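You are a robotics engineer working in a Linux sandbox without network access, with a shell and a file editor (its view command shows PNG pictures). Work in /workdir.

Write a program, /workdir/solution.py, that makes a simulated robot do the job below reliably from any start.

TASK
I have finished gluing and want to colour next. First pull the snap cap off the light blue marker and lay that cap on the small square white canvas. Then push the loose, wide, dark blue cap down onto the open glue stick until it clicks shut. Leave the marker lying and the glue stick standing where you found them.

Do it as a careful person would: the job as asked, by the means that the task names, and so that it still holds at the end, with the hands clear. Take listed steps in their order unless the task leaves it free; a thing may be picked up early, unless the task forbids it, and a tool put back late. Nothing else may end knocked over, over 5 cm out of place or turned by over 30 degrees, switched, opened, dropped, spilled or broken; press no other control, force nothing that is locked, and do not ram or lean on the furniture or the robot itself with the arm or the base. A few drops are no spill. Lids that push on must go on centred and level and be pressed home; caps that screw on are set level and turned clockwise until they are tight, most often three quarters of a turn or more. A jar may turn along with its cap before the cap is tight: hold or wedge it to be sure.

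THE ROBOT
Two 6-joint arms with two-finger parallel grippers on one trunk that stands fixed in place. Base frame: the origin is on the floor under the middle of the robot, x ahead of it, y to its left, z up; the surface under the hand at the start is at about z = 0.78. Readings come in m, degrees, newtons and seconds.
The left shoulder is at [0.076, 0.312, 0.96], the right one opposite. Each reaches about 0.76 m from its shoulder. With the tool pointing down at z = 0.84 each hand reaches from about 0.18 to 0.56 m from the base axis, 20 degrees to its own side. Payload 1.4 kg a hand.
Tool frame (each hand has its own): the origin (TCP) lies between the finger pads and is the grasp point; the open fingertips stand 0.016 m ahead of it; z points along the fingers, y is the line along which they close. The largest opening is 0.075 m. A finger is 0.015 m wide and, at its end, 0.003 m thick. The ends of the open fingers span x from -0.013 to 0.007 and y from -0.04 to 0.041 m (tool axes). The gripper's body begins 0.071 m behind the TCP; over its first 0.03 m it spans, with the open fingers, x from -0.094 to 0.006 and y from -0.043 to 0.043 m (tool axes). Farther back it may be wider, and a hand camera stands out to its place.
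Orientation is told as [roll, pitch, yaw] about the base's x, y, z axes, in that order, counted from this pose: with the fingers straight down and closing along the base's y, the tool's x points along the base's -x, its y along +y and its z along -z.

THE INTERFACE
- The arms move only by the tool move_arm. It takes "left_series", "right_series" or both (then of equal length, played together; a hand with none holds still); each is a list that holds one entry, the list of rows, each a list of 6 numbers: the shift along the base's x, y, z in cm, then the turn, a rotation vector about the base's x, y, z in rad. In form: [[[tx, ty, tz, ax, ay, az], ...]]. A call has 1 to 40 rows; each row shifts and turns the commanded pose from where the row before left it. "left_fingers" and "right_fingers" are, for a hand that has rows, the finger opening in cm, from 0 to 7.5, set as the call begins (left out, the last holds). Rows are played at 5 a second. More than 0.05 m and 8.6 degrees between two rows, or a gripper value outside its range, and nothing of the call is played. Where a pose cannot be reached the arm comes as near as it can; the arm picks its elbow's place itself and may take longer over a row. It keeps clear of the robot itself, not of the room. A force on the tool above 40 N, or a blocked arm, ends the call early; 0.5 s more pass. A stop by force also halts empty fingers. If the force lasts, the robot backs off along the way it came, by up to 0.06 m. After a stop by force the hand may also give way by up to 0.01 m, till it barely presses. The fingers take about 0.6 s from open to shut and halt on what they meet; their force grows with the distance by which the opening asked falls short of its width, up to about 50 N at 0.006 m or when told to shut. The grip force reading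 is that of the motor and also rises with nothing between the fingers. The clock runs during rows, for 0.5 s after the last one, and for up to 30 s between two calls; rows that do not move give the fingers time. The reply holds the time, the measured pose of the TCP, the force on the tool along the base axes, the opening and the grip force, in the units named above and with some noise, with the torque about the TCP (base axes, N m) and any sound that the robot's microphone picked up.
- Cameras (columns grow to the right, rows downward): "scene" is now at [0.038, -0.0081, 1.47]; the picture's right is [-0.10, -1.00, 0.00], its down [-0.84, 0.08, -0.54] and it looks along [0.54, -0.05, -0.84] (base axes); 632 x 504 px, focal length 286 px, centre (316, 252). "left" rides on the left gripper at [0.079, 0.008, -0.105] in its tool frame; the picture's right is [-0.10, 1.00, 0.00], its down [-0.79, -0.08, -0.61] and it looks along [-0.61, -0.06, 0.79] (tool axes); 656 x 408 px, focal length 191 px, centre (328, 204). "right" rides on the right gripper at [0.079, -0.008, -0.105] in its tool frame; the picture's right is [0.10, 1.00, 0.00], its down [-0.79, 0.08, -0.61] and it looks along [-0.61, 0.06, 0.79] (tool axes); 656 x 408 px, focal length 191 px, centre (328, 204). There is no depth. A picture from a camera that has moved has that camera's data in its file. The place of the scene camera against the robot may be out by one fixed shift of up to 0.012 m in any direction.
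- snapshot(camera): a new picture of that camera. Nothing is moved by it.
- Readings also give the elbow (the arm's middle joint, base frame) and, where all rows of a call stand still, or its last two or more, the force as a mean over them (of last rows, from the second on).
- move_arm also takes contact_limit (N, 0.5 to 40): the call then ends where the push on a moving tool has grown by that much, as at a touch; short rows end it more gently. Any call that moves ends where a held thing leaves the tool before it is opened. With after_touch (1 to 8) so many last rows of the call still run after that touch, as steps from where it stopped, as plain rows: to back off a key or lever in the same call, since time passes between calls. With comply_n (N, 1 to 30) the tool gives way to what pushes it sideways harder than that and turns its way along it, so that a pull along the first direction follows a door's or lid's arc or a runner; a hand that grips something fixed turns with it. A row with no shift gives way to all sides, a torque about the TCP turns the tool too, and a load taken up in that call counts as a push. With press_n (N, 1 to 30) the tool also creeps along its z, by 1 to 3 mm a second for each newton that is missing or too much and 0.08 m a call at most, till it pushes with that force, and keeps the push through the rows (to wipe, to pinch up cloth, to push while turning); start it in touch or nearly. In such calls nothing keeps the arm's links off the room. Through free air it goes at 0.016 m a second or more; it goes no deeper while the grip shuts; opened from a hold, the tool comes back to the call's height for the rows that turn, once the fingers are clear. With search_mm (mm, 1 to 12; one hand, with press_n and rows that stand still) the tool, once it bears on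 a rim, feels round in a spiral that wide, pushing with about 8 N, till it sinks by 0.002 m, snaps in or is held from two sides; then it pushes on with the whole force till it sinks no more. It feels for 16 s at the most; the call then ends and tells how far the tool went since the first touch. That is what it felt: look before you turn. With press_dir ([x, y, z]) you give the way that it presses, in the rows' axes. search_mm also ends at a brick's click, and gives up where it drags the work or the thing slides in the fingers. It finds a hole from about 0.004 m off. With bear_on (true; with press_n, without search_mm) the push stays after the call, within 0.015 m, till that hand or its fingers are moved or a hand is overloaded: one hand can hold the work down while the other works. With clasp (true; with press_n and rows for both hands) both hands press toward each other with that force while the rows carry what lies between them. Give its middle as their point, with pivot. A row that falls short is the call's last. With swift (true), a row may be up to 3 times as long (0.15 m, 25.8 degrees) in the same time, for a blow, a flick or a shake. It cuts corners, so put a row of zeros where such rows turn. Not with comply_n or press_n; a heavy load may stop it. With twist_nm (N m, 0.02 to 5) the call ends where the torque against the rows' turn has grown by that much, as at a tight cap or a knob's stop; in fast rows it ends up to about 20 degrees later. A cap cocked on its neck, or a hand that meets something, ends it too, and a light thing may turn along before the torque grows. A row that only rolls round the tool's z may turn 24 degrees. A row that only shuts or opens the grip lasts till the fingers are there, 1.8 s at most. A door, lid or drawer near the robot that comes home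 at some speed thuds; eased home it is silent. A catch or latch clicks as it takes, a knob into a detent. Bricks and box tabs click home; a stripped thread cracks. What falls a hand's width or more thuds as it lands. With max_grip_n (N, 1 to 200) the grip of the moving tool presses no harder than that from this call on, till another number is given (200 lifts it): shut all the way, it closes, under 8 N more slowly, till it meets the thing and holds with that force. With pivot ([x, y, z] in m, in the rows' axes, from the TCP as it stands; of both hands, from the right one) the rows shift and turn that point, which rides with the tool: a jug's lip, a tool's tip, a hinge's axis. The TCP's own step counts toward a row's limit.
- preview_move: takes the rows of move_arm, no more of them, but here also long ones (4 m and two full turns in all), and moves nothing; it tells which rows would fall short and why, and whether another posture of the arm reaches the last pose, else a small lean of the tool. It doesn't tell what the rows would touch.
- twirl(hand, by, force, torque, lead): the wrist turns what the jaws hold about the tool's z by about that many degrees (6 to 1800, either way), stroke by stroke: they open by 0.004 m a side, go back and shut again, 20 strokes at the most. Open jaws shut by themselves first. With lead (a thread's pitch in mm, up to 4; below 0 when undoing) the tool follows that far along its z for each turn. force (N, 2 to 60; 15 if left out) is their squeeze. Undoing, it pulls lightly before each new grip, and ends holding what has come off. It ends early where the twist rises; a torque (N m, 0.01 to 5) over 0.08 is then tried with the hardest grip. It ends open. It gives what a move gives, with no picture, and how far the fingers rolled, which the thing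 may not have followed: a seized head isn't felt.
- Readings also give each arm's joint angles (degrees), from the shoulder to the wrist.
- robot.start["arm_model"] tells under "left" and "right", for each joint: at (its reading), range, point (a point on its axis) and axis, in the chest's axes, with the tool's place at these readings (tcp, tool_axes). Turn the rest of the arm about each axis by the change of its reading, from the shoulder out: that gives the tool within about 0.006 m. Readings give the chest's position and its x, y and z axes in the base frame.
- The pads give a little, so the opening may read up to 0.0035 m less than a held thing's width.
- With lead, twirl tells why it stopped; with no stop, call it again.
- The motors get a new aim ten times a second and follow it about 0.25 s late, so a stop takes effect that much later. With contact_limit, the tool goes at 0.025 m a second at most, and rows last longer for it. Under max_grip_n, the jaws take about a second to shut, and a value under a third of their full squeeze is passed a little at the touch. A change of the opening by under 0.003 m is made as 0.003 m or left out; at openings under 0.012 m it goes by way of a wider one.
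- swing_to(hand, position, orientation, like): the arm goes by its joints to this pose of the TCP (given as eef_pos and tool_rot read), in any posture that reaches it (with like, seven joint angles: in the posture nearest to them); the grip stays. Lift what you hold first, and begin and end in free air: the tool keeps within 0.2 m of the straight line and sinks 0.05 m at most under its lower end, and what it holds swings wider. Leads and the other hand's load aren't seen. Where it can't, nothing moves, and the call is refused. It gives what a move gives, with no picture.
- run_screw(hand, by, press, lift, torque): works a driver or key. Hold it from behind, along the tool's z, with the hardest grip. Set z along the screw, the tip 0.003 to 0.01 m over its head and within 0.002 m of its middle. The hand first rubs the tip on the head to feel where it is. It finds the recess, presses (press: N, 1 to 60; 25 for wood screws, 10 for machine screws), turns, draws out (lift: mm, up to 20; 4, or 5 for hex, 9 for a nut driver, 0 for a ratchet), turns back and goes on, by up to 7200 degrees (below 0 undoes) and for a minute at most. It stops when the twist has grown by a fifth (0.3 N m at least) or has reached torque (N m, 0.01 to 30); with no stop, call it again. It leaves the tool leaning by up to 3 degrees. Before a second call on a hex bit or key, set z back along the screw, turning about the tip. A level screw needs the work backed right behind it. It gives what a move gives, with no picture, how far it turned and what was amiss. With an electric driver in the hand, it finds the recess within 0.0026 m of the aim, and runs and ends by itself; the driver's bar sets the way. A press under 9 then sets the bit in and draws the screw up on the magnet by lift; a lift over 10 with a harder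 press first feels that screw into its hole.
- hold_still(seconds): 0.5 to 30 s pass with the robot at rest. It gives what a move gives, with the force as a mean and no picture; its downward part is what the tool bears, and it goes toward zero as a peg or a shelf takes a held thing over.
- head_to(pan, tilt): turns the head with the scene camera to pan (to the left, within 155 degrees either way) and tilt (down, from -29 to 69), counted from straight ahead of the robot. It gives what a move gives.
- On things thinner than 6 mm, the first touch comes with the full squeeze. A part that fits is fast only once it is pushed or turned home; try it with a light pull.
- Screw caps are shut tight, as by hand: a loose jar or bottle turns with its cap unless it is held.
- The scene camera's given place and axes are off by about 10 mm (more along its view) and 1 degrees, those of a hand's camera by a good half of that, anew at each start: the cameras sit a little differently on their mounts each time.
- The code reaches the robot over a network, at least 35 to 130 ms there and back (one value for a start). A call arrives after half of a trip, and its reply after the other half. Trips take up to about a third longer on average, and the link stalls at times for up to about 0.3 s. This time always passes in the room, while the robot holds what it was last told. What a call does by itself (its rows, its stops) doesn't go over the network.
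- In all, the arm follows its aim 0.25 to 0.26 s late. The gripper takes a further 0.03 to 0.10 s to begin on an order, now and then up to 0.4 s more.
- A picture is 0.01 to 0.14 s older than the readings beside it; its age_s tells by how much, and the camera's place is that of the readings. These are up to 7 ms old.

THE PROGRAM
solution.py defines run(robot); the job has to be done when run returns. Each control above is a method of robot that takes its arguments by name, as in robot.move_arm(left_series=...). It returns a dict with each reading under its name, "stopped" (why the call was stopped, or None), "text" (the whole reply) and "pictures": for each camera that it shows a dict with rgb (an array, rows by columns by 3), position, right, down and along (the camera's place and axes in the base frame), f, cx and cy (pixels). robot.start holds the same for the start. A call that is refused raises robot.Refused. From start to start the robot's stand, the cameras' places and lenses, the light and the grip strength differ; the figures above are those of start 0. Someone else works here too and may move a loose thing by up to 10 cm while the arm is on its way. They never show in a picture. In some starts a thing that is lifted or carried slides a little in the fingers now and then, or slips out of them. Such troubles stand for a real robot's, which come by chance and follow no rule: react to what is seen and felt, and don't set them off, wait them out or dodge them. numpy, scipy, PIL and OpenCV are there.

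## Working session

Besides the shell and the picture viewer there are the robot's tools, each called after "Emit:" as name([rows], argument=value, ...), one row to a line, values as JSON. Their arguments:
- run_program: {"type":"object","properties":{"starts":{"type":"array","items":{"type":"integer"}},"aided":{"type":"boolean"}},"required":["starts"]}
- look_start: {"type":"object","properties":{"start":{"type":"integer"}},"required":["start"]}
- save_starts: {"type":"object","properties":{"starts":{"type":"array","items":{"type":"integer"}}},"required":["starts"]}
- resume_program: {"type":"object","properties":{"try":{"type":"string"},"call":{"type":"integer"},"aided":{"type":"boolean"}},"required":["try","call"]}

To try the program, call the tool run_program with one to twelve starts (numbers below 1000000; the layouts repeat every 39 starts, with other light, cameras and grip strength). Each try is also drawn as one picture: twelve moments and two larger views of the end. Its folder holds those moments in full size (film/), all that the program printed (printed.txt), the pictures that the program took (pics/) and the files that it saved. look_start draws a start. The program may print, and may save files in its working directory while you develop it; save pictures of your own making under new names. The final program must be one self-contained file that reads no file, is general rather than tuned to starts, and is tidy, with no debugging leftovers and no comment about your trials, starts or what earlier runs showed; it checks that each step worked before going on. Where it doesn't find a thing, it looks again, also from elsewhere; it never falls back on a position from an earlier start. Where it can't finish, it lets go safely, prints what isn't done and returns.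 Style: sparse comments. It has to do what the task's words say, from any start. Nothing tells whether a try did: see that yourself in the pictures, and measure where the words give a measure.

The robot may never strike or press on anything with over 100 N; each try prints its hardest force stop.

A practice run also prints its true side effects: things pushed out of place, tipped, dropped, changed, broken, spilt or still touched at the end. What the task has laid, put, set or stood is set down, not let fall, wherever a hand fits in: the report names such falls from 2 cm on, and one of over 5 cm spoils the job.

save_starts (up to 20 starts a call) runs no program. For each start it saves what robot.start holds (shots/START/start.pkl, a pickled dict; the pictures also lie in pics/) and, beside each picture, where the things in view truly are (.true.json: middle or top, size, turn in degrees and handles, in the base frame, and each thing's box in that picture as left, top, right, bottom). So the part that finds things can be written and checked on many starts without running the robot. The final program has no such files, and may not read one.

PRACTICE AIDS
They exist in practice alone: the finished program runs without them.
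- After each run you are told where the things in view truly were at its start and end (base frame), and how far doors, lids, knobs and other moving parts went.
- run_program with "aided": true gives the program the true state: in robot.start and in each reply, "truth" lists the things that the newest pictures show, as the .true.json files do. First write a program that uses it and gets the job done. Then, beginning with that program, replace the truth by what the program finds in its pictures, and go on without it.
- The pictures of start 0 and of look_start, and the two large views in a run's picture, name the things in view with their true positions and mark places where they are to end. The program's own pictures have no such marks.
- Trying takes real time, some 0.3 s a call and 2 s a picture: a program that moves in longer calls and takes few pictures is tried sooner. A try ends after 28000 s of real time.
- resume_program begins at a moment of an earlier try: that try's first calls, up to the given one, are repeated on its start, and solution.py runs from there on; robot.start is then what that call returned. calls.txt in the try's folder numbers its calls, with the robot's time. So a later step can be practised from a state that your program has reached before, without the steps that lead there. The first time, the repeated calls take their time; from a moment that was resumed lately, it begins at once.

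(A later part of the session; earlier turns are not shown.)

```bash
cd /workdir; cat dev/p2_job.py
```

```text
class Hands:
    """Moving, looking, taking and setting down."""

    CLEAR = TABLE + 0.135
    HELD = np.array([0.002, 0.002, 0.002, 0.03, 0.03, 1e-3])

    def __init__(self, robot):
        self.robot = robot
        self.world = World(robot.start)
        self.arms = self.world.arms
        self.tips = {hand: [] for hand in HANDS}
        self.lost = set()
        self.heard = ""
        for hand in HANDS:
            self.calibrate(hand, Picture(robot.start["pictures"][hand]))

    def steer(self, goals, speed=0.15, rest=1, opening=None, **options):
        """Leads the arms' aims to their goals, easing in and out."""
        ways = {hand: np.r_[p - self.arms[hand].aim[0], turn_between(self.arms[hand].aim[1], R)]
                for hand, (p, R) in goals.items()}
        length = max(max(norm(way[:3]), 0.25 * norm(way[3:])) for way in ways.values())
        count = int(np.clip(np.ceil(7.5 * length / speed), 1, 40 - rest))
        shares = np.diff(1 - np.cos(np.linspace(0, np.pi, count + 1))) / 2
        for hand, way in ways.items():
            rows = np.outer(np.r_[shares, np.zeros(rest)], way * [100, 100, 100, 1, 1, 1])
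            options[hand + "_series"] = [rows.tolist()]
            if opening is not None:
                options[hand + "_fingers"] = 100 * opening
        reply = self.robot.move_arm(**options)
        self.world.read(reply)
        self.heard += "".join(line for line in reply["text"].splitlines() if line.startswith("heard"))
        for hand, goal in goals.items():
            arm = self.arms[hand]
            arm.aim = (arm.p, arm.R) if reply["stopped"] else goal
        self.check_holds()
        if reply["stopped"]:
            raise Setback("a move was stopped: %s" % reply["stopped"])

    def check_holds(self):
        for hand in HANDS:
            name = self.world.load(hand)
            if name and self.arms[hand].width < 1.2 * RADIUS[name]:
                self.world.rest(name, self.world.thing(name))
                self.lose(name, "slipped out")

    def lose(self, name, how):
        self.lost.add(name)
        raise Setback("the %s %s" % (name, how))

    def go(self, hand, p, R, free=True, **options):
        arm = self.arms[hand]
        self.steer({hand: arm.aim_for(*self.world.reading_for(hand, p, R))}, **options)
        if free:
            arm.learn_trail()

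    def settle(self, hand, p, R):
        """Works off what friction leaves between the tool and a pose."""
        for _ in range(4):
            if norm((p - self.world.tool(hand).p) * [1, 1, 0.7]) < 0.0015:
                break
            self.go(hand, p, R, speed=0.02)

    def relax(self, hand):
        """Takes the strain off an arm where it stands."""
        arm = self.arms[hand]
        self.steer({hand: arm.bent(arm.p + UP * 0.002, arm.R, arm.trail.mean(0), arm.q)}, speed=0.03)

    def grip(self, hand, width, **options):
        self.steer({hand: self.arms[hand].aim}, opening=width, rest=6 if width == 0 else 3, **options)

    def rise(self, hand, z, **options):
        tool = self.world.tool(hand)
        if tool.p[2] < z - 0.008:
            self.go(hand, np.r_[tool.p[:2], z], tool.R, **options)

    def travel(self, hand, p, R, **options):
        """Goes to a pose over the top of what stands on the table."""
        self.rise(hand, self.CLEAR, rest=0)
        if p[2] < self.CLEAR - 0.01:
            self.go(hand, np.r_[p[:2], self.CLEAR], R, rest=0, **options)
        self.go(hand, p, R, **options)

    def convey(self, hand, p, R):
        """Carries a load to a pose, low down unless something stands in the way."""
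        tool = self.world.tool(hand)
        way = turn_between(tool.R, R)
        gap = min(self.world.gap(self.bulk(hand, tool.p + share * (p - tool.p), turn(share * way) @ tool.R))
                  for share in np.linspace(0.2, 0.9, 8))
        (self.go if gap > 0.015 else self.travel)(hand, p, R, speed=0.1)

    def park(self, *hands):
        places = {hand: np.array([0.23, 0.36 if hand == "left" else -0.34, 0.99]) for hand in hands}
        away = [hand for hand in hands if norm(self.arms[hand].p - places[hand]) > 0.03 and not self.world.load(hand)]
        for hand in away:
            self.rise(hand, self.CLEAR, rest=0, speed=0.1)
        if away:
            self.steer({hand: (places[hand], attitude(0, 10)) for hand in away}, opening=0.075)

    def reachable(self, hand, *poses):
        return all(self.arms[hand].solve(*self.world.reading_for(hand, p, R))[1] for p, R in poses)

    def bulk(self, hand, p, R, width=None):
        """Points all over a hand at a pose and along what it holds."""
        points, name = hand_points(p, R, width or self.arms[hand].width), self.world.load(hand)
        if name:
            _, start, axes = self.world.things[name]
            line = start + np.outer(np.linspace(0, LENGTH[name], 9), axes[:, 2])
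            points = np.vstack([points, p + line @ R.T - UP * RADIUS[name] * (name in RODS)])
        return points

    def room(self, hand, p, R, width=None, skip=()):
        """How far a hand at a pose stays from the things on the table and from the other hand."""
        points, other = self.bulk(hand, p, R, width), HANDS[hand == "left"]
        neighbour = cKDTree(hand_points(*self.world.tool(other)[:2], self.arms[other].width))
        return min(self.world.gap(points, skip), neighbour.query(points, distance_upper_bound=0.05)[0].min() - 0.01)

    @staticmethod
    def roomiest(options, what):
        """Of (room, choice) in order of preference, the first with ample room, else the best."""
        best = (0.002, None)
        for option in options:
            best = max(best, option, key=lambda entry: entry[0])
            if best[0] > 0.012:
                break
        if best[1] is None:
            raise Setback("no room or reach to " + what)
        return best[1]

    def shoot(self, camera):
        return Picture(self.robot.snapshot(camera=camera)["pictures"][camera])

    def calibrate(self, hand, picture):
        """Places a hand's camera by the fingertips, once two pictures agree on them."""
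        if self.tips[hand] is None or self.arms[hand].width < 0.073:
            return
        pixels = picture.fingertips()
        if pixels is None:
            return
        for earlier in self.tips[hand]:
            if np.abs(pixels - earlier).max() < 1 and self.world.fit_fingertips(hand, (pixels + earlier) / 2, picture):
                self.tips[hand] = None
                return
        self.tips[hand].append(pixels)

    def look(self, hand):
        """Takes a hand picture into account; returns the things that it confirms."""
        picture = self.shoot(hand)
        self.calibrate(hand, picture)
        seen = self.world.observe(hand, picture)
        self.lost -= seen
        return seen

    def views(self):
        """Pictures of the table with their cameras' poses: from the head, then from the free hands."""
        self.park(*HANDS)
        for pan, tilt in ((3, 53), (-20, 58), (25, 58)):
            self.world.read(self.robot.head_to(pan=pan, tilt=tilt))
            picture = self.shoot("scene")
            yield picture, picture.frame
        for hand, y in (("right", -0.2), ("left", 0.25), ("right", 0.0), ("left", 0.1)):
            if not self.world.load(hand):
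                self.travel(hand, *self.vantage(hand, np.array([0.45, y, TABLE]), 0.27))
                view = self.shoot(hand), self.world.camera(hand)
                self.park(hand)
                yield view

    def locate(self, *names):
        """Finds those of the things whose places aren't known."""
        world = self.world
        missing = [name for name in names if name in self.lost or name not in world.things]
        for picture, camera in self.views() if missing else ():
            for name in list(missing):
                near = world.middle(name) if name in world.things else np.array([0.45, 0.05, TABLE])
                pose = world.search(picture, camera, name, np.r_[near[:2], TABLE], 0.38)
                if pose:
                    if name == "marker" and name not in world.things and pose.R[0, 2] < 0:
                        pose = Frame(pose.p + pose.R[:, 2] * PEN_LENGTH, lying(-pose.R[:, 2]), None)
                    world.rest(name, pose)
                    self.lost.discard(name)
                    missing.remove(name)
            if not missing:
                return
        if missing:
            raise Setback("can't see the " + ", ".join(missing))

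    def vantage(self, hand, point, height, swerve=0.0):
        """A pose from which the hand's camera sees a point clear of the fingers."""
        arm = self.arms[hand]
        for lean in range(8, 57, 6):
            R = attitude(0.7 * heading(point - arm.points[0]) + swerve, lean)
            ray = R @ arm.lens[1] @ [0, -0.46, 1]
            p = point + ray * height / ray[2] - R @ arm.lens[0]
            p[2] = max(p[2], self.CLEAR - 0.01)
            if self.reachable(hand, (p, R)):
                return p, R
        raise Setback("no view within reach")

    def survey(self, hand):
        """Lets an arm learn its errors from the canvas."""
        good = 0
        for height, swerve in ((0.24, 0), (0.2, -20), (0.22, 20), (0.27, 0), (0.25, -35)):
            self.travel(hand, *self.vantage(hand, self.world.middle("canvas"), height, swerve), opening=0.075)
            good += "canvas" in self.look(hand)
            if good >= 2 and self.tips[hand] is None:
                return
        self.lose("canvas", "doesn't give the %s hand its bearings" % hand)

    def pinch(self, name, station, yaw, lean):
        """Tool pose that holds a thing station along its axis, the fingertips a little lower."""
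        thing, R = self.world.thing(name), attitude(yaw, lean)
        sag = 0.016 * -R[2, 2] + 0.006 * abs(R[2, 0])
        return thing.p + thing.R[:, 2] * station - R[:, 2] * (sag - 0.0058) / -R[2, 2], R

    def approach(self, hand, name, pose, opening):
        """Brings the open fingers round a thing, checking at each stage that it is still there."""
        for rise in (0.085, 0.03, 0.008, 0):
            p, R = pose()
            if rise > 0.05:
                self.travel(hand, p + UP * rise, R, opening=opening)
            else:
                self.go(hand, p + UP * rise, R, speed=0.05)
            if rise == 0:
                self.settle(hand, p, R)
            seen = name in self.look(hand) or rise < 0.01 or self.holder(name) and self.check_load(name)
            if not seen:
                self.lose(name, "isn't where it was")
            if norm(pose()[0] - p) > (0.02 if rise > 0.05 else 0.006):
                return False
        return True

    def clasp(self, name, plan):
        """Shuts a hand on a thing; plan gives the hand, a function for its pose, and the opening."""
        self.locate(name)
        for _ in range(4):
            hand, pose, opening = plan()
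            self.park(HANDS[hand == "left"])
            if self.approach(hand, name, pose, opening):
                self.grip(hand, 0, max_grip_n=30 if name == "lid" else 200)
                if abs(self.arms[hand].width + 0.0005 - 2 * RADIUS[name]) > 0.004:
                    raise Setback("the fingers missed the " + name)
                return hand
        raise Setback("the %s keeps moving" % name)

    def take(self, name, plan):
        hand = self.clasp(name, plan)
        self.world.hand_over(name, self.HELD, hand)

    def holder(self, name):
        return self.world.things[name][0]

    def carry(self, name, station, point, axis, grasp=None):
        """Tool pose that brings a held thing's station to point and its own z along axis."""
        (p, R), thing = grasp or self.world.tool(self.holder(name))[:2], self.world.thing(name)
        spin = turn(UP * np.radians(heading(axis) - heading(thing.R[:, 2]))) if abs(axis[2]) < 0.5 else EYE
        spin = swing(spin @ thing.R[:, 2], axis) @ spin
        return point + spin @ (p - thing.p - thing.R[:, 2] * station), spin @ R

    def check_load(self, name):
        """Sees how a held thing now sits in the fingers."""
        self.world.loosen(name, self.HELD)
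        return name in self.look(self.holder(name))

    def lift(self, name, height):
        self.rise(self.holder(name), TABLE + height, speed=0.06)
        self.check_load(name)

    def release(self, name, play):
        hand = self.holder(name)
        self.relax(hand)
        self.world.hand_over(name, 2 * self.HELD)
        self.grip(hand, 2 * (RADIUS[name] + play))

    def lay(self, name, point, axis):
        """Sets a held thing down with its middle at point, then looks at it."""
        hand, half = self.holder(name), LENGTH[name] / 2
        self.convey(hand, *self.carry(name, half, np.r_[point[:2], TABLE + 0.04], axis))
        self.check_load(name)
        self.go(hand, *self.carry(name, half, point + UP * 0.008, axis), speed=0.04)
        self.check_load(name)
        self.go(hand, *self.carry(name, half, point - UP * 0.001, axis), speed=0.02, free=False)
        self.release(name, 0.005)
        if self.world.over_canvas(point, 0.02):
            self.world.loosen("canvas", [0.003, 0.003, 0, 0, 0, 0.02])
        self.rise(hand, self.world.tool(hand).p[2] + 0.06, speed=0.06)
        if name not in self.look(hand):
            self.lose(name, "isn't where it was laid")


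class Job(Hands):
    CAP_GRIP = PEN_LENGTH - 0.016

    def __init__(self, robot):
        super().__init__(robot)
        self.homes = {}

    def get_bearings(self):
        self.locate("canvas", "marker", "stick", "lid")
        self.survey("right")
        self.park("right")
        self.survey("left")

    def rod_grasp(self, name, hands, station, turns, then=lambda hand, grasp: True):
        """The best grasp of a lying rod of those that the test then passes."""
        def options():
            for width, lean, hand, extra in product((0.046, 0.03), (28, 34, 20, 40, 10), hands, turns):
                def pose(extra=extra, lean=lean):
                    return self.pinch(name, station, heading(self.world.thing(name).R[:, 2]) + extra, lean)
                p, R = pose()
                if self.reachable(hand, (p, R), (p + UP * 0.085, R)) and then(hand, (p, R)):
                    yield self.room(hand, p, R, width, (name,)), (hand, pose, width)
        return self.roomiest(options(), "take the " + name)

    def canvas_spot(self):
        self.locate("canvas")
        return self.world.middle("canvas") + UP * (CANVAS_HIGH + PEN_RADIUS)

    def offer(self):
        """Pose of the left hand that holds the marker's cap out to the right one, low over the canvas."""
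        spot = self.canvas_spot() + UP * 0.018

        def options():
            for lean, yaw in product((28, 20), (-90, -110, -70, -130)):
                p, R = self.carry("marker", self.CAP_GRIP, spot, level(yaw))
                taker = [(spot - level(yaw) * away, attitude(yaw + 180, lean)) for away in (0, -0.05)]
                if self.reachable("left", (p, R)) and self.reachable("right", *taker):
                    points = [self.bulk("left", p, R)] + [hand_points(*pose, 0.046) for pose in taker]
                    yield self.world.gap(np.vstack(points)), (p, R)
        return self.roomiest(options(), "pull the cap")

    def uncap(self):
        world = self.world
        if not self.holder("marker"):
            self.take("marker", lambda: self.rod_grasp("marker", ["left"], 0.022, [0]))
            rear, axis = world.thing("marker").p, level(heading(world.thing("marker").R[:, 2]))
            for name in ("marker", "barrel"):
                self.homes.setdefault(name, (np.r_[rear[:2], TABLE + PEN_RADIUS] + axis * LENGTH[name] / 2, axis))
        self.lift("marker", 0.05)
        for _ in range(3):
            self.convey("left", *self.offer())
            self.check_load("marker")
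            if norm(self.offer()[0] - world.tool("left").p) < 0.015:
                break
        self.clasp("marker", lambda: self.rod_grasp("marker", ["right"], self.CAP_GRIP, [180]))
        self.pull()
        world.things["barrel"] = world.things.pop("marker")
        world.hand_over("barrel", self.HELD, "left")
        tool = world.tool("right")
        axis = level(heading(tool.R[:, 2]) + 180)
        rim = tool.p + tool.R[:, 2] * 0.013 - axis * (self.CAP_GRIP - LENGTH["barrel"])
        world.put("cap", rim, lying(axis), self.HELD, "right")

    def pull(self):
        """Draws the hands apart along the marker till they part, each still holding its end."""
        left, right = self.arms["left"], self.arms["right"]
        axis, before = level(heading(self.world.thing("marker").R[:, 2])), norm(right.p - left.p)
        for stretch in (0.028, *[0.012] * 8):
            self.steer({arm.name: (arm.aim[0] + axis * stretch * sign, arm.aim[1])
                        for arm, sign in ((left, -1), (right, 1))}, speed=0.03)
            if right.width < PEN_RADIUS:
                raise Setback("the fingers slid off the cap")
            if norm(right.p - left.p) > before + 0.04:
                return
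        raise Setback("the cap doesn't come off")

    def lay_cap(self):
        world = self.world
        if not self.holder("cap"):
            self.return_barrel()
            self.locate("cap")
            self.take("cap", lambda: self.rod_grasp("cap", HANDS[::-1], CAP_LENGTH / 2, (0, 180)))
            self.lift("cap", 0.05)
        hand = self.holder("cap")
        self.look(hand)
        spot, yaw = self.canvas_spot(), heading(world.thing("cap").R[:, 2])

        def options():
            for extra in (0, 30, -30, 60, -60, 90, -90):
                p, R = self.carry("cap", CAP_LENGTH / 2, spot, level(yaw + extra))
                if self.reachable(hand, (p, R), (p + UP * 0.06, R)):
                    yield self.room(hand, p, R, 0.04, ("canvas",)), level(yaw + extra)
        self.lay("cap", spot, self.roomiest(options(), "lay the cap"))
        if not world.over_canvas(world.middle("cap"), -CAP_LENGTH / 2):
            raise Setback("the cap isn't on the canvas")
        self.park(hand)

    def at_home(self, name):
        point, axis = self.homes[name]
        return (not self.holder(name) and name not in self.lost and norm(self.world.middle(name) - point) < 0.02
                and self.world.thing(name).R[:, 2] @ axis > np.cos(np.radians(12)))

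    def return_barrel(self):
        if self.at_home("barrel"):
            return
        if not self.holder("barrel"):
            def gets_home(hand, grasp):
                return self.reachable(hand, self.carry("barrel", LENGTH["barrel"] / 2, *self.homes["barrel"], grasp))
            self.take("barrel", lambda: self.rod_grasp("barrel", HANDS, 0.04, (0, 180), gets_home))
            self.lift("barrel", 0.05)
        hand = self.holder("barrel")
        self.lay("barrel", *self.homes["barrel"])
        if not self.at_home("barrel"):
            raise Setback("the marker isn't back in its place")
        self.park(hand)

    def lid_grasp(self):
        """A grasp of the lid with a lean that keeps the elbow well bent over the stick."""
        world, arm = self.world, self.arms["right"]
        above = world.thing("stick").p + UP * (STICK_HIGH + 0.035)
        yaw = heading(above - arm.points[0])
        leans = [lean for lean in range(27, 43, 3) if arm.solve(above, attitude(yaw, lean), margin=6)[1]] or [42]
        skip = ("lid", "stick") if self.lid_is_over_stick() else ("lid",)

        def options():
            for width, lean, swerve in product((0.048, 0.04), leans[::2], (0, -25, 25, -50, 50, -75, 75)):
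                def pose(lean=lean, yaw=heading(world.middle("lid") - arm.points[0]) + swerve):
                    return self.pinch("lid", 0.015, yaw, lean)
                p, R = pose()
                if self.reachable("right", (p, R), (p + UP * 0.04, R)):
                    yield self.room("right", p, R, width, skip), ("right", pose, width)
        return self.roomiest(options(), "take the lid")

    def lid_offset(self):
        return self.world.thing("lid").p - self.world.thing("stick").p

    def lid_is_over_stick(self):
        return norm(self.lid_offset()[:2]) < 0.012 and self.lid_offset()[2] > STICK_SHOULDER - 0.01

    def over_stick(self, height):
        """Tool pose that holds the lid's rim level at that height on the stick's axis."""
        stick = self.world.thing("stick").p
        p, R = self.carry("lid", 0, stick + UP * height, UP)
        spin = turn(UP * np.radians(heading(stick - self.arms["right"].points[0]) + 90 - heading(R[:, 1])))
        return stick + spin @ (p - stick), spin @ R

    def bring_lid(self):
        """Holds the lid above the stick."""
        self.lift("lid", 0.04)
        for _ in range(4):
            self.locate("stick")
            self.rise("right", TABLE + STICK_HIGH + 0.04, speed=0.08)
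            self.go("right", *self.over_stick(STICK_HIGH + 0.018), speed=0.08)
            self.world.loosen("lid", self.HELD)
            if "stick" not in self.look("right"):
                self.lose("stick", "isn't where it was")
            if self.lid_is_over_stick():
                return
        raise Setback("the stick keeps moving")

    def side_view(self):
        """A pose from which the left hand's camera sees the stick across the right one's view."""
        stick = self.world.thing("stick").p
        ahead = heading(stick - self.arms["right"].points[0])

        def options():
            for back, swerve in product((0.115, 0.14, 0.17), (-100, -85, -115, -70, -55)):
                p, R = stick + UP * 0.115 - level(ahead + swerve) * back, attitude(ahead + swerve, 35)
                if self.reachable("left", (p, R)):
                    yield self.room("left", p, R, 0.075), (p, R)
        return self.roomiest(options(), "watch the stick")

    def watch(self):
        """Sees with both hands how the lid stands to the stick."""
        self.world.loosen("lid", self.HELD / 3)
        self.world.loosen("stick", [0.0003, 0.0003, 0, 0, 0, 0])
        seen = self.look("right") | self.look("left")
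        if "stick" not in seen:
            self.lose("stick", "isn't where it was")
        if "lid" not in seen or not self.lid_is_over_stick():
            raise Setback("the lid isn't over the stick")

    def hover(self, height, within):
        """Holds the lid's rim at that height, as near to the stick's axis as friction lets it."""
        for _ in range(5):
            self.go("right", *self.over_stick(height), speed=0.02)
            if norm(self.lid_offset()[:2]) < within:
                return

    def sink(self, *heights):
        """Steps the lid down the stick's axis, and lifts it clear again if it bears on an edge."""
        for height in heights:
            self.go("right", *self.over_stick(height), speed=0.02, free=False)
            if self.lid_offset()[2] > max(height + 0.003, STICK_NECK - 0.002):
                self.hover(self.lid_offset()[2] + 0.005, 0.003)
                return

    def insert(self):
        """Lowers the lid over the glue, then over the neck."""
        for _ in range(16):
            self.watch()
            height = self.lid_offset()[2]
            if height > STICK_HIGH + 0.01:
                self.hover(STICK_HIGH + 0.005, 0.0015)
            elif height > STICK_HIGH + 0.001:
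                if norm(self.lid_offset()[:2]) > 0.0015:
                    self.hover(STICK_HIGH + 0.004, 0.0015)
                self.sink(STICK_HIGH, STICK_NECK + 0.004)
            elif height > STICK_NECK - 0.003:
                self.hover(STICK_NECK + 0.003, 0.0007)
                self.sink(STICK_NECK, STICK_NECK - 0.004, STICK_SHOULDER + 0.002)
            else:
                return
        raise Setback("the lid doesn't go over the stick")

    def press(self):
        """Pushes straight down till the lid clicks, aiming so that the soft joints' give cancels."""
        arm = self.arms["right"]
        self.sink(STICK_SHOULDER + 0.0005)
        p, R = self.world.reading_for("right", *self.over_stick(self.lid_offset()[2]))
        lead = arm.trail.mean(0)
        for force in (1.5, 3, 5, 7, 9, 12, 15, 18, 22, 26, 30):
            p[2] = arm.p[2]
            lead += 0.5 * arm.joint_way(p, R, arm.q)
            give = arm.forward(arm.q)[2][2] * force / arm.STIFFNESS
            self.steer({"right": arm.bent(p, R, lead - give, arm.q)}, speed=0.03)
            if self.clicked():
                return
        self.relax("right")
        raise Setback("the lid doesn't click")

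    def clicked(self):
        return "snap" in self.heard or "click" in self.heard

    def leave_stick(self):
        self.release("lid", 0.012)
        tool = self.world.tool("right")
        self.go("right", tool.p - tool.R[:, 2] * 0.05, tool.R, speed=0.05)

    def close_stick(self):
        if not self.clicked():
            if not self.holder("lid"):
                self.locate("stick")
                self.take("lid", self.lid_grasp)
                self.homes.setdefault("lid", (self.world.middle("lid"), UP))
            if "stick" in self.lost or not self.lid_is_over_stick():
                self.bring_lid()
            self.travel("left", *self.side_view())
            self.insert()
            self.press()
        if self.holder("lid"):
            self.leave_stick()
        self.world.loosen("stick", [0.003, 0.003, 0, 0, 0, 0])
        self.world.loosen("lid", self.HELD)
        if not {"stick", "lid"} <= self.look("left") | self.look("right") or not self.lid_is_over_stick():
            print("The lid clicked, but the closed stick can't be made out.")
        self.park("left")
        self.park("right")

    def free_hands(self):
        """Opens the hands that hold nothing for sure and takes them out of the way."""
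        for hand in HANDS[::-1]:
            if not self.world.load(hand):
                if self.arms[hand].width < 0.03:
                    self.relax(hand)
                    self.grip(hand, 0.046)
                self.park(hand)

    def let_go(self):
        """Sets down what the hands hold: in its place if that works, else where it is."""
        for hand in HANDS[::-1]:
            name = self.world.load(hand)
            if name == "lid" and self.lid_is_over_stick() and self.lid_offset()[2] < STICK_NECK - 0.003:
                self.leave_stick()
            elif name:
                middle, axis = self.world.middle(name), level(heading(self.world.thing(name).R[:, 2]))
                below = np.r_[middle[:2], TABLE + PEN_RADIUS + CANVAS_HIGH * self.world.over_canvas(middle, 0)]
                for place in (self.homes.get(name), (below, axis)):
                    if place and self.holder(name):
                        self.attempt(lambda: self.lay(name, *place))
        self.free_hands()

    def attempt(self, *steps):
        try:
            for step in steps:
                step()
        except (Setback, self.robot.Refused) as trouble:
            print("Setback:", trouble)
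            return False
        return True

    def work(self):
        steps = [(self.get_bearings, "finding the things"), (self.uncap, "pulling the cap off the marker"),
                 (self.lay_cap, "laying the cap on the canvas"), (self.return_barrel, "putting the marker back"),
                 (self.close_stick, "capping the glue stick")]
        for done, (step, _) in enumerate(steps):
            remedies = ((), (self.free_hands,), (self.free_hands,), (self.free_hands, self.let_go), (self.free_hands,))
            if not any(self.attempt(*remedy, step) for remedy in remedies):
                self.attempt(self.free_hands, self.let_go)
                print("Not done:", "; ".join(what for _, what in steps[done:]))
                return
        print("Done.")


def run(robot):
    Job(robot).work()
```

```bash
cd /workdir; cat dev/p9_dev.py dev/x_trouble.py dev/tr.sh dev/sum.py dev/ov.py dev/t_pen.py; head -c 600 dev/x_starts.py; bash dev/mk.sh final; cp solution.py dev/final_v3.py
```

```text
# ---- dev only
import pickle, sys, traceback, os, time
np.set_printoptions(precision=1, suppress=True, linewidth=220, floatmode='fixed')
LOG = []
def dlog(*a): LOG.append(' '.join(str(x) for x in a))
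class Recorder:
    def __init__(s, robot):
        s._r = robot; s.start = robot.start; s.Refused = robot.Refused; s.calls = []; s.known = {}
    def __getattr__(s, name):
        def f(**kw):
            try: rep = getattr(s._r, name)(**kw)
            except s.Refused as e:
                s.calls.append((name, kw, ('refused', str(e)))); dlog(len(s.calls), name, 'REFUSED', e); raise
            s.calls.append((name, kw, rep)); return rep
        return f
SKIP = ('caller','steer','go','look','run','<module>','work','wrap','main','_run','_run_code','_run_module_as_main','shoot','<lambda>','attempt','<genexpr>')
def caller(): return '<'.join(f.name for f in traceback.extract_stack()[::-1] if f.name not in SKIP)[:30]
def truth(rec):
    tr = rec.calls[-1][2].get('truth')
    if tr:
        now = {t['name']: f"{t['centre']}t{t['tilt']}y{t['yaw']}" for t in tr if t['name'].startswith(('marker', 'glue', 'small canvas')) and t['centre'][0] < .72 and t['yaw'] != -73}
        new = [k + v for k, v in now.items() if rec.known.get(k) != v]; rec.known.update(now)
        if new: dlog('      truth', *new)
_init = Setback.__init__
def _said(s, *a): dlog('   !! SETBACK', *a); Exception.__init__(s, *a)
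Setback.__init__ = _said
class DevJob(Job):
    def steer(s, goals, **kw):
        n = len(s.robot.calls)
        try: super().steer(goals, **kw)
        finally:
            rep = s.robot.calls[-1][2]
            if len(s.robot.calls) > n and isinstance(rep, dict) and 't' in rep and s.robot.calls[-1][0] == 'move_arm':
                extra = [l for l in rep['text'].split('\n') if not l.startswith(('left_','right_','t:','chest','head pan','left joints allow','right joints allow'))]
                for h, g in goals.items():
                    a = s.arms[h]
                    dlog(len(s.robot.calls), 't%.0f' % rep['t'], caller(), h[0], 'tcp', s.world.tool(h).p * 1000, 'lag', np.round((a.p - g[0]) * 1000).astype(int), 'Fz%.0f' % a.force[2], 'w%.1f' % (a.width * 1000), rep['stopped'] or '', *extra)
    def go(s, hand, p, R, **kw):
        super().go(hand, p, R, **kw); t = s.world.tool(hand)
        LOG[-1] += ' miss %s %.1f' % ((t.p - p) * 1000, np.degrees(norm(turn_between(R, t.R))))
    def shoot(s, cam):
        s.pic = super().shoot(cam); s.raw = s.robot.calls[-1][2]['pictures'][cam]['rgb']
        if cam == 'scene': dlog(len(s.robot.calls), 'scene'); truth(s.robot)
        return s.pic
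    def look(s, hand):
        a = s.world.tool(hand); was = {k: s.world.middle(k) for k in s.world.things}; seen = super().look(hand); b = s.world.tool(hand); n = len(s.robot.calls)
        dlog(n, 'look', hand[0], ','.join(sorted(seen)), 'dtool', (b.p - a.p) * 1000, '%.1f' % np.degrees(norm(turn_between(a.R, b.R))), *[f"{k}{'@'+v[0][0] if v[0] else ''}{s.world.middle(k)*1000}" for k, v in s.world.things.items() if v[0] or k in seen and norm(s.world.middle(k) - was[k]) > 0.0015], *(['rel', s.lid_offset() * 1000] if 'lid' in s.world.things and norm(s.lid_offset()[:2]) < .02 else []))
        truth(s.robot)
        os.makedirs('ov', exist_ok=True)
        cv2.imwrite(f'ov/{n:03d}.jpg', overlay(s.world, hand, s.pic, s.raw)[..., ::-1], [cv2.IMWRITE_JPEG_QUALITY, 88])
        return seen
def overlay(w, hand, pic, raw, z=2):
    o = cv2.resize(raw, None, fx=z, fy=z, interpolation=cv2.INTER_CUBIC); cam = w.camera(hand)
    for n in w.things:
        b = w.thing(n); rows = outline(n, b.R.T @ (cam.p - b.p)); X = b.p + rows[:, :3] @ b.R.T; u = pic.project(cam, X)
        px, nn, iv, ok = pic.edges(cam, b, rows, 2); iv &= ~w.covered(n, cam.p, X); good = iv & ok & (np.abs(((u - px) * nn).sum(1)) < 1)
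        for x, g, v in zip(u, good, iv):
            if np.abs(x).max() < 2000: cv2.circle(o, tuple(np.round((x * z + (z - 1) / 2) * 8).astype(int)), 7, (0, 255, 0) if g else (255, 0, 0) if v else (200, 200, 0), -1, cv2.LINE_AA, 3)
    return np.ascontiguousarray(o[::-1, ::-1])
_run = run
def run(robot):
    global Job
    rec = Recorder(robot); Job = DevJob; t0 = time.process_time()
    try: _run(rec)
    except Exception:
        dlog(traceback.format_exc()); print(traceback.format_exc()[-200:])
        for cam in ('left', 'right', 'scene'): rec.snapshot(camera=cam); truth(rec)
    finally:
        dlog('cpu %.0f' % (time.process_time() - t0))
        open('log.txt', 'w').write('\n'.join(LOG) + '\n')
        if not os.environ.get('REPLAY'): pickle.dump((robot.start, rec.calls), open('calls.pkl', 'wb'))

import traceback
def which(start):
    v = np.r_[start['left_eef_pos'], start['right_eef_pos'], np.array(start['head pan, tilt']) / 1000]
    return min(STARTS, key=lambda k: norm(v - STARTS[k]))
_Job = Job
class Job(_Job):
    """events: (kind, name, tag, nth, *args); fire at the nth steer whose stack holds tag."""
    def __init__(s, robot):
        super().__init__(robot); s.events = [list(e) for e in PLAN.get(which(robot.start), [])]; s.busy = False
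    def steer(s, goals, **kw):
        stack = [f.name for f in traceback.extract_stack()]
        for e in list(s.events):
            kind, name, tag = e[:3]
            if s.busy or not all(t in stack for t in tag.split('<')) or name not in s.world.things: continue
            if kind in ('drop', 'slide') and not s.holder(name): continue
            e[3] -= 1
            if e[3] > 0: continue
            s.events.remove(e); s.busy = True; dlog('   ** EVENT', e)
            try: getattr(s, 'ev_' + kind)(name, goals, *e[4:])
            finally: s.busy = False
        super().steer(goals, **kw)
    def ev_drop(s, name, goals, share, stop=False):
        hand = s.holder(name); arm = s.arms[hand]
        if hand in goals and share:
            p, R = goals[hand]
            s.steer({hand: (arm.aim[0] + share * (p - arm.aim[0]), turn(share * turn_between(arm.aim[1], R)) @ arm.aim[1])})
        z = [[[0] * 6] * 3]
        s.robot.move_arm(**{hand + '_series': z, hand + '_fingers': 100 * arm.width + 0.8})
        s.world.read(s.robot.move_arm(**{hand + '_series': [[[0] * 6] * 6], hand + '_fingers': 0}))
        if stop: s.snap_around(name)
        s.check_holds()
    def snap_around(s, name):
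        s.world.rest(name, s.world.thing(name)); s.free_hands(); s.lost.add(name); s.locate(name)
        for h, sw in ((0.2, 0), (0.14, 30), (0.14, -30)):
            s.travel('right', *s.vantage('right', s.world.middle(name), h, sw)); s.look('right')
        raise SystemError('stop')
    def ev_slide(s, name, goals, dx, dz, deg):
        hand, p, R = s.world.things[name]; r = turn([0, np.radians(deg), 0]); c = np.array([0, 0, 0.011])
        s.world.things[name] = (hand, c + r @ (p - c) + [dx / 1000, 0, dz / 1000], r @ R)
    def ev_move(s, name, goals, dx, dy, deg=0, hand='right'):
        w = s.world; old = w.thing(name); d = np.array([dx, dy, 0]) / 1000; back = {h: s.arms[h].aim for h in HANDS}
        width = s.arms[hand].width; s.park(*HANDS)
        if name == 'canvas':
            u = unit(d); yaw = heading(u); R = attitude(heading(old.p - s.arms[hand].points[0]), 20)
            p = old.p + UP * (CANVAS_HIGH + 0.015); s.travel(hand, p + UP * 0.02, R, opening=0.05); s.look(hand)
            s.go(hand, p - UP * 0.012, R, speed=0.02, free=False); s.go(hand, p + d - UP * 0.012, R, speed=0.05, free=False); s.relax(hand)
            s.rise(hand, s.CLEAR)
        elif name in RODS:
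            mid = w.middle(name); axis = level(heading(old.R[:, 2]) + deg)
            s.take(name, lambda: s.rod_grasp(name, [hand], 0.03, [0])); s.lift(name, 0.05); s.lay(name, mid + d, axis)
        else:
            mid = w.middle(name); st = 0.015 if name == 'lid' else 0.055
            lean = 36 if max(mid[0], mid[0] + d[0]) > 0.52 else 25; yaw = heading(mid - s.arms[hand].points[0])
            s.take(name, lambda: (hand, lambda: s.pinch(name, st, yaw, lean), 0.048))
            t = w.tool(hand); s.go(hand, t.p + UP * 0.012, t.R, speed=0.04); s.go(hand, t.p + d + UP * 0.012, t.R, speed=0.06)
            s.go(hand, t.p + d, t.R, speed=0.02, free=False); s.release(name, 0.01); s.rise(hand, s.CLEAR, speed=0.05)
        s.park(hand); w.put(name, old.p, old.R, [0.001, 1e-4, 0.001, 0.002, 0.005, 1e-3] if name in RODS else [0.001, 0.001, 1e-4, 0.002, 0.002, 0.005]); s.lost.discard(name)
        dlog('   ** MOVED', name)
        for h in HANDS:
            if not w.load(h) and h in goals: s.steer({h: (np.r_[back[h][0][:2], max(back[h][0][2], s.CLEAR)], back[h][1])}, opening=width if h == hand else None)
#!/bin/bash
# usage: tr.sh 'PLAN dict'
cd /workdir/dev; echo "PLAN = $1" > x_plan.py; cat x_starts.py x_plan.py x_trouble.py > x_all.py; bash mk.sh x_all.py
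import sys,glob,re
for d in sorted(glob.glob('/workdir/runs/'+sys.argv[1]+'*'), key=lambda d:int(re.findall(r'\d+',d)[-1]) if d[-1].isdigit() else 0):
    L=open(d+'/log.txt').read().split('\n')
    ins=[l for l in L if ' look l ' in l and ' rel ' in l]
    rel=[re.findall(r'rel \[(.*)\]',l)[0].split() for l in ins]
    push=[l for l in L if ' press<' in l]; k=[i for i,l in enumerate(push) if 'snap' in l]
    t=[re.findall(r' t(\d+) ',l) for l in L]; t=[x[0] for x in t if x]
    print(d.split('/')[-1],'t',t[-1],'snap@',k,'taps',sum('sink<insert' in l for l in L), 'ins',' '.join('%.1f/%.0f'%((float(r[0])**2+float(r[1])**2)**.5,float(r[2])) for r in rel))
    for l in L:
        if 'SETBACK' in l or 'Error' in l or 'REFUSED' in l or ('heard' in l and 'pop' not in l and 'snap' not in l): print('    ',l[:200])
import sys,glob
from PIL import Image, ImageDraw
run=sorted(glob.glob('/workdir/runs/'+sys.argv[1]+'*'))[-1] if not sys.argv[1].startswith('/') else sys.argv[1]; box=(440,300,880,620); ims=[]; cols=3
for a in sys.argv[2:]:
    if ',' in a: box=tuple(map(int,a.split(','))); cols=max(1,1330//(box[2]-box[0])); continue
    m=Image.open(f'{run}/ov/{int(a):03d}.jpg').crop(box); ImageDraw.Draw(m).text((3,3),a,fill=(255,255,0)); ims.append(m)
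W,H=ims[0].size; cols=min(cols,len(ims)); o=Image.new('RGB',(cols*W,-(-len(ims)//cols)*H))
for i,m in enumerate(ims): o.paste(m,((i%cols)*W,(i//cols)*H))
o.save('/workdir/view/a.png')
import pickle,sys,glob,os
os.environ['REPLAY']='1'
exec(open('/workdir/dev/p1_core.py').read()); exec(open('/workdir/dev/p2_job.py').read())
class Stop(Exception): pass
class Replay:
    class Refused(Exception): pass
    def __init__(s,run): s.start,s.calls=pickle.load(open(run+'/calls.pkl','rb')); s.k=0
    def __getattr__(s,name):
        def f(**kw):
            n,_,rep=s.calls[s.k]; s.k+=1
            if n!=name: raise Stop()
            return rep
        return f
if __name__=='__main__':
  strips=[]
  for run in sorted(glob.glob('/workdir/runs/010_start*'))[:int(sys.argv[1])]:
    row=[]
    class J(Job):
        def shoot(s,c): s.pic=super().shoot(c); return s.pic
        def look(s,hand,*seek):
            seen=super().look(hand,*seek)
            if hand=='left' and 'marker' in seen and len(row)<5:
                b=s.world.thing('marker'); cam=s.world.camera(hand)
                eye=b.R.T@(cam.p-b.p); tw=unit(eye*[1,1,0]); ac=np.cross(UP,tw)
                z,a=np.meshgrid(np.arange(-0.005,0.152,0.0006),np.linspace(-1,1,30))
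                loc=(np.sqrt(1-a**2)[...,None]*tw+a[...,None]*ac)*PEN_RADIUS+z[...,None]*UP
                row.append(np.pad(s.pic.sample(s.pic.rgb,s.pic.project(cam,b.p+loc@b.R.T)),((2,2),(1,1),(0,0))))
            if s.world.load('left'): raise Stop()
            return seen
    try: J(Replay(run)).work()
    except Stop: pass
    while len(row)<5: row.append(0*row[0])
    strips.append(np.hstack(row))
  cv2.imwrite('/workdir/view/a.png',np.clip(np.vstack(strips)*1.3,0,255).astype(np.uint8)[...,::-1])

STARTS = {0: [0.251, 0.472, 1.02, 0.262, -0.08, 1.023, -0.005, 0.057], 1: [0.268, 0.453, 1.023, 0.256, -0.098, 1.024, 0.01, 0.063], 2: [0.27, 0.452, 1.021, 0.302, -0.14, 1.022, -0.012, 0.066], 3: [0.268, 0.453, 1.022, 0.253, -0.101, 1.023, 0.022, 0.059], 4: [0.25, 0.472, 1.019, 0.256, -0.095, 1.023, -0.006, 0.061], 5: [0.268, 0.454, 1.02, 0.303, -0.141, 1.024, -0.011, 0.059], 6: [0.27, 0.452, 1.02, 0.288, -0.167, 1.023, 0.01, 0.069], 7: [0.271, 0.456, 1.022, 0.296, -0.151, 1.023, -0.001, 0.066], 8: [0.251, 0.472, 1.02, 0.258, -0.091, 1.023, -0.007, 0.061], 9: [0.268, 0.453, 1.021, 0.296, -0.1
```

Emit:
run_program(starts=[201,1302,2403,35004,46105,57206,168307,279408,380509,491610,502711,913812])

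```text
start 201: the program ran to its end; ended at 188 s after 117 calls; force stops 0; side effects: none; picture: runs/014_start201/film.png
truly, at the start (base frame, m): marker middle [0.466, 0.2, 0.787], turned -90.0 degrees; glue stick middle [0.46, -0.07, 0.823], turned -90.0 degrees; glue stick cap middle [0.47, -0.15, 0.793], turned -90.0 degrees; small canvas middle [0.34, 0.07, 0.788], turned -90.0 degrees; ink bottle cap middle [0.568, -0.029, 0.829], turned -140.0 degrees; ink bottle middle [0.568, -0.029, 0.806], turned -140.0 degrees; burnisher middle [0.618, 0.505, 0.783], turned -3.0 degrees; marker cap middle [0.526, 0.2, 0.787], turned -90.0 degrees; marker middle [0.663, -0.021, 0.787], turned -73.0 degrees
truly, at the end (base frame, m): marker middle [0.468, 0.196, 0.787], turned -91.0 degrees; glue stick middle [0.459, -0.07, 0.823], turned -90.0 degrees; marker cap middle [0.34, 0.071, 0.803], turned 179.0 degrees; small canvas middle [0.34, 0.07, 0.788], turned -90.0 degrees; glue stick cap middle [0.459, -0.07, 0.863], turned -78.0 degrees
truly, parts that move: press platen slides from 0 (shut) to 41 (open) mm: 0 at the start, 0 to 0 on the way, 0 at the end; screw handle turns from 0 (shut) to 360 (open) degrees: 0 at the start, 0 to 0 on the way, 0 at the end
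Done.

start 1302: the program ran to its end; ended at 207 s after 124 calls; force stops 0; side effects: none; picture: runs/014_start1302/film.png
truly, at the start (base frame, m): marker middle [0.516, 0.2, 0.787], turned -90.0 degrees; glue stick middle [0.51, -0.07, 0.823], turned -90.0 degrees; glue stick cap middle [0.52, -0.15, 0.793], turned -90.0 degrees; small canvas middle [0.39, 0.07, 0.788], turned -90.0 degrees; ink bottle cap middle [0.618, -0.029, 0.829], turned -140.0 degrees; ink bottle middle [0.618, -0.029, 0.806], turned -140.0 degrees
truly, at the end (base frame, m): marker middle [0.518, 0.197, 0.787], turned -91.0 degrees; glue stick middle [0.509, -0.071, 0.823], turned -90.0 degrees; marker cap middle [0.394, 0.073, 0.803], turned 178.0 degrees; small canvas middle [0.39, 0.07, 0.788], turned -90.0 degrees; glue stick cap middle [0.509, -0.071, 0.863], turned -78.0 degrees
truly, parts that move: press platen slides from 0 (shut) to 41 (open) mm: 0 at the start, 0 to 0 on the way, 0 at the end; screw handle turns from 0 (shut) to 360 (open) degrees: 0 at the start, 0 to 0 on the way, 0 at the end
Done.

start 2403: the program ran to its end; ended at 185 s after 116 calls; force stops 0; side effects: none; picture: runs/014_start2403/film.png
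truly, at the start (base frame, m): marker middle [0.466, 0.2, 0.787], turned -90.0 degrees; glue stick middle [0.46, -0.07, 0.823], turned -90.0 degrees; glue stick cap middle [0.47, -0.15, 0.793], turned -90.0 degrees; small canvas middle [0.34, 0.07, 0.788], turned -90.0 degrees; ink bottle cap middle [0.568, -0.029, 0.829], turned -140.0 degrees; ink bottle middle [0.568, -0.029, 0.806], turned -140.0 degrees; burnisher middle [0.618, 0.505, 0.783], turned -3.0 degrees; marker cap middle [0.526, 0.2, 0.787], turned -90.0 degrees; marker middle [0.663, -0.021, 0.787], turned -73.0 degrees
truly, at the end (base frame, m): marker middle [0.468, 0.194, 0.787], turned -91.0 degrees; glue stick middle [0.46, -0.071, 0.823], turned -90.0 degrees; marker cap middle [0.341, 0.07, 0.803], turned -180.0 degrees; small canvas middle [0.34, 0.07, 0.788], turned -90.0 degrees; glue stick cap middle [0.46, -0.071, 0.863], turned -80.0 degrees
truly, parts that move: press platen slides from 0 (shut) to 41 (open) mm: 0 at the start, 0 to 0 on the way, 0 at the end; screw handle turns from 0 (shut) to 360 (open) degrees: 0 at the start, 0 to 0 on the way, 0 at the end
Done.

start 35004: the program ran to its end; ended at 193 s after 114 calls; force stops 0; side effects: none; picture: runs/014_start35004/film.png
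truly, at the start (base frame, m): marker middle [0.566, 0.2, 0.787], turned -90.0 degrees; glue stick middle [0.56, -0.07, 0.823], turned -90.0 degrees; glue stick cap middle [0.57, -0.15, 0.793], turned -90.0 degrees; small canvas middle [0.44, 0.07, 0.788], turned -90.0 degrees; ink bottle cap middle [0.668, -0.029, 0.829], turned -140.0 degrees
truly, at the end (base frame, m): marker middle [0.568, 0.197, 0.787], turned -92.0 degrees; glue stick middle [0.559, -0.07, 0.823], turned -90.0 degrees; marker cap middle [0.44, 0.071, 0.803], turned 179.0 degrees; small canvas middle [0.441, 0.07, 0.788], turned -90.0 degrees; glue stick cap middle [0.559, -0.07, 0.863], turned -81.0 degrees
truly, parts that move: press platen slides from 0 (shut) to 41 (open) mm: 0 at the start, 0 to 0 on the way, 0 at the end; screw handle turns from 0 (shut) to 360 (open) degrees: 0 at the start, 0 to 0 on the way, 0 at the end
Done.

start 46105: the program ran to its end; ended at 201 s after 123 calls; force stops 0; side effects: none; picture: runs/014_start46105/film.png
truly, at the start (base frame, m): marker middle [0.516, 0.2, 0.787], turned -90.0 degrees; glue stick middle [0.51, -0.07, 0.823], turned -90.0 degrees; glue stick cap middle [0.52, -0.15, 0.793], turned -90.0 degrees; small canvas middle [0.39, 0.07, 0.788], turned -90.0 degrees; ink bottle cap middle [0.618, -0.029, 0.829], turned -140.0 degrees; ink bottle middle [0.618, -0.029, 0.806], turned -140.0 degrees
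truly, at the end (base frame, m): marker middle [0.518, 0.193, 0.787], turned -91.0 degrees; glue stick middle [0.51, -0.07, 0.823], turned -90.0 degrees; marker cap middle [0.39, 0.07, 0.803], turned 179.0 degrees; small canvas middle [0.39, 0.07, 0.788], turned -90.0 degrees; glue stick cap middle [0.51, -0.07, 0.863], turned -79.0 degrees
truly, parts that move: press platen slides from 0 (shut) to 41 (open) mm: 0 at the start, 0 to 0 on the way, 0 at the end; screw handle turns from 0 (shut) to 360 (open) degrees: 0 at the start, 0 to 0 on the way, 0 at the end
Done.

start 57206: the program ran to its end; ended at 189 s after 110 calls; force stops 0; side effects: none; picture: runs/014_start57206/film.png
truly, at the start (base frame, m): marker middle [0.516, 0.2, 0.787], turned -90.0 degrees; glue stick middle [0.51, -0.07, 0.823], turned -90.0 degrees; small canvas middle [0.39, 0.07, 0.788], turned -90.0 degrees; glue stick cap middle [0.52, -0.15, 0.793], turned -90.0 degrees; ink bottle cap middle [0.618, -0.028, 0.829], turned -140.0 degrees; ink bottle middle [0.618, -0.028, 0.806], turned -140.0 degrees
truly, at the end (base frame, m): marker middle [0.518, 0.199, 0.787], turned -91.0 degrees; glue stick middle [0.51, -0.07, 0.823], turned -90.0 degrees; marker cap middle [0.39, 0.07, 0.803], turned 180.0 degrees; small canvas middle [0.39, 0.07, 0.788], turned -90.0 degrees; glue stick cap middle [0.51, -0.07, 0.863], turned -77.0 degrees
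truly, parts that move: press platen slides from 0 (shut) to 41 (open) mm: 0 at the start, 0 to 0 on the way, 0 at the end; screw handle turns from 0 (shut) to 360 (open) degrees: 0 at the start, 0 to 0 on the way, 0 at the end
Done.

start 168307: the program ran to its end; ended at 213 s after 129 calls; force stops 0; side effects: none; picture: runs/014_start168307/film.png
truly, at the start (base frame, m): marker middle [0.466, 0.2, 0.787], turned -90.0 degrees; glue stick middle [0.46, -0.07, 0.823], turned -90.0 degrees; small canvas middle [0.34, 0.07, 0.788], turned -90.0 degrees; glue stick cap middle [0.47, -0.15, 0.793], turned -90.0 degrees; marker cap middle [0.526, 0.2, 0.787], turned -90.0 degrees; ink bottle cap middle [0.568, -0.029, 0.829], turned -140.0 degrees; ink bottle middle [0.568, -0.029, 0.806], turned -140.0 degrees
truly, at the end (base frame, m): marker middle [0.468, 0.193, 0.787], turned -91.0 degrees; glue stick middle [0.46, -0.07, 0.823], turned -90.0 degrees; marker cap middle [0.34, 0.071, 0.803], turned 178.0 degrees; small canvas middle [0.34, 0.07, 0.788], turned -90.0 degrees; glue stick cap middle [0.46, -0.07, 0.863], turned -80.0 degrees
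truly, parts that move: press platen slides from 0 (shut) to 41 (open) mm: 0 at the start, 0 to 0 on the way, 0 at the end; screw handle turns from 0 (shut) to 360 (open) degrees: 0 at the start, 0 to 0 on the way, 0 at the end
Done.

start 279408: the program ran to its end; ended at 192 s after 114 calls; force stops 0; side effects: none; picture: runs/014_start279408/film.png
truly, at the start (base frame, m): marker middle [0.466, 0.25, 0.787], turned -90.0 degrees; glue stick middle [0.46, -0.02, 0.823], turned -90.0 degrees; glue stick cap middle [0.47, -0.1, 0.793], turned -90.0 degrees; small canvas middle [0.34, 0.12, 0.788], turned -90.0 degrees; ink bottle cap middle [0.568, 0.021, 0.829], turned -140.0 degrees; ink bottle middle [0.568, 0.021, 0.806], turned -140.0 degrees; marker cap middle [0.526, 0.25, 0.787], turned -90.0 degrees; burnisher middle [0.618, 0.555, 0.783], turned -3.0 degrees
truly, at the end (base frame, m): marker middle [0.468, 0.247, 0.787], turned -91.0 degrees; glue stick middle [0.459, -0.021, 0.823], turned -90.0 degrees; marker cap middle [0.341, 0.12, 0.803], turned 179.0 degrees; small canvas middle [0.34, 0.12, 0.788], turned -90.0 degrees; glue stick cap middle [0.459, -0.021, 0.863], turned -80.0 degrees
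truly, parts that move: press platen slides from 0 (shut) to 41 (open) mm: 0 at the start, 0 to 0 on the way, 0 at the end; screw handle turns from 0 (shut) to 360 (open) degrees: 0 at the start, 0 to 0 on the way, 0 at the end
Done.

start 380509: the program ran to its end; ended at 201 s after 128 calls; force stops 0; side effects: none; picture: runs/014_start380509/film.png
truly, at the start (base frame, m): marker middle [0.516, 0.2, 0.787], turned -90.0 degrees; glue stick middle [0.51, -0.07, 0.823], turned -90.0 degrees; glue stick cap middle [0.52, -0.15, 0.793], turned -90.0 degrees; small canvas middle [0.39, 0.07, 0.788], turned -90.0 degrees; ink bottle cap middle [0.618, -0.029, 0.829], turned -140.0 degrees; ink bottle middle [0.618, -0.029, 0.806], turned -140.0 degrees
truly, at the end (base frame, m): marker middle [0.518, 0.198, 0.787], turned -92.0 degrees; glue stick middle [0.509, -0.071, 0.823], turned -90.0 degrees; marker cap middle [0.39, 0.07, 0.803], turned 180.0 degrees; small canvas middle [0.39, 0.07, 0.788], turned -90.0 degrees; glue stick cap middle [0.509, -0.071, 0.863], turned -81.0 degrees
truly, parts that move: press platen slides from 0 (shut) to 41 (open) mm: 0 at the start, 0 to 0 on the way, 0 at the end; screw handle turns from 0 (shut) to 360 (open) degrees: 0 at the start, 0 to 0 on the way, 0 at the end
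Done.

start 491610: the program ran to its end; ended at 194 s after 115 calls; force stops 0; side effects: none; picture: runs/014_start491610/film.png
truly, at the start (base frame, m): marker middle [0.516, 0.2, 0.787], turned -90.0 degrees; glue stick middle [0.51, -0.07, 0.823], turned -90.0 degrees; glue stick cap middle [0.52, -0.15, 0.793], turned -90.0 degrees; small canvas middle [0.39, 0.07, 0.788], turned -90.0 degrees; ink bottle cap middle [0.618, -0.029, 0.829], turned -140.0 degrees; ink bottle middle [0.618, -0.029, 0.806], turned -140.0 degrees
truly, at the end (base frame, m): marker middle [0.518, 0.198, 0.787], turned -91.0 degrees; glue stick middle [0.51, -0.07, 0.823], turned -90.0 degrees; marker cap middle [0.389, 0.069, 0.803], turned 179.0 degrees; small canvas middle [0.391, 0.07, 0.788], turned -90.0 degrees; glue stick cap middle [0.51, -0.07, 0.863], turned -81.0 degrees
truly, parts that move: press platen slides from 0 (shut) to 41 (open) mm: 0 at the start, 0 to 0 on the way, 0 at the end; screw handle turns from 0 (shut) to 360 (open) degrees: 0 at the start, 0 to 0 on the way, 0 at the end
Done.

start 502711: the program ran to its end; ended at 223 s after 127 calls; force stops 0; side effects: none; picture: runs/014_start502711/film.png
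truly, at the start (base frame, m): marker middle [0.566, 0.2, 0.787], turned -90.0 degrees; glue stick middle [0.56, -0.07, 0.823], turned -90.0 degrees; small canvas middle [0.44, 0.07, 0.788], turned -90.0 degrees; glue stick cap middle [0.57, -0.15, 0.793], turned -90.0 degrees
truly, at the end (base frame, m): marker middle [0.568, 0.194, 0.787], turned -92.0 degrees; glue stick middle [0.558, -0.071, 0.823], turned -90.0 degrees; marker cap middle [0.44, 0.072, 0.803], turned 180.0 degrees; small canvas middle [0.44, 0.07, 0.788], turned -90.0 degrees; glue stick cap middle [0.558, -0.071, 0.863], turned -81.0 degrees
truly, parts that move: press platen slides from 0 (shut) to 41 (open) mm: 0 at the start, 0 to 0 on the way, 0 at the end; screw handle turns from 0 (shut) to 360 (open) degrees: 0 at the start, 0 to 0 on the way, 0 at the end
Done.

start 913812: the program ran to its end; ended at 193 s after 116 calls; force stops 0; side effects: none; picture: runs/014_start913812/film.png
truly, at the start (base frame, m): marker middle [0.516, 0.2, 0.787], turned -90.0 degrees; glue stick middle [0.51, -0.07, 0.823], turned -90.0 degrees; glue stick cap middle [0.52, -0.15, 0.793], turned -90.0 degrees; small canvas middle [0.39, 0.07, 0.788], turned -90.0 degrees; ink bottle cap middle [0.618, -0.029, 0.829], turned -140.0 degrees; ink bottle middle [0.618, -0.029, 0.806], turned -140.0 degrees
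truly, at the end (base frame, m): marker middle [0.518, 0.196, 0.787], turned -91.0 degrees; glue stick middle [0.51, -0.07, 0.823], turned -90.0 degrees; marker cap middle [0.39, 0.072, 0.803], turned 179.0 degrees; small canvas middle [0.39, 0.07, 0.788], turned -90.0 degrees; glue stick cap middle [0.51, -0.07, 0.863], turned -81.0 degrees
truly, parts that move: press platen slides from 0 (shut) to 41 (open) mm: 0 at the start, 0 to 0 on the way, 0 at the end; screw handle turns from 0 (shut) to 360 (open) degrees: 0 at the start, 0 to 0 on the way, 0 at the end
Done.
```

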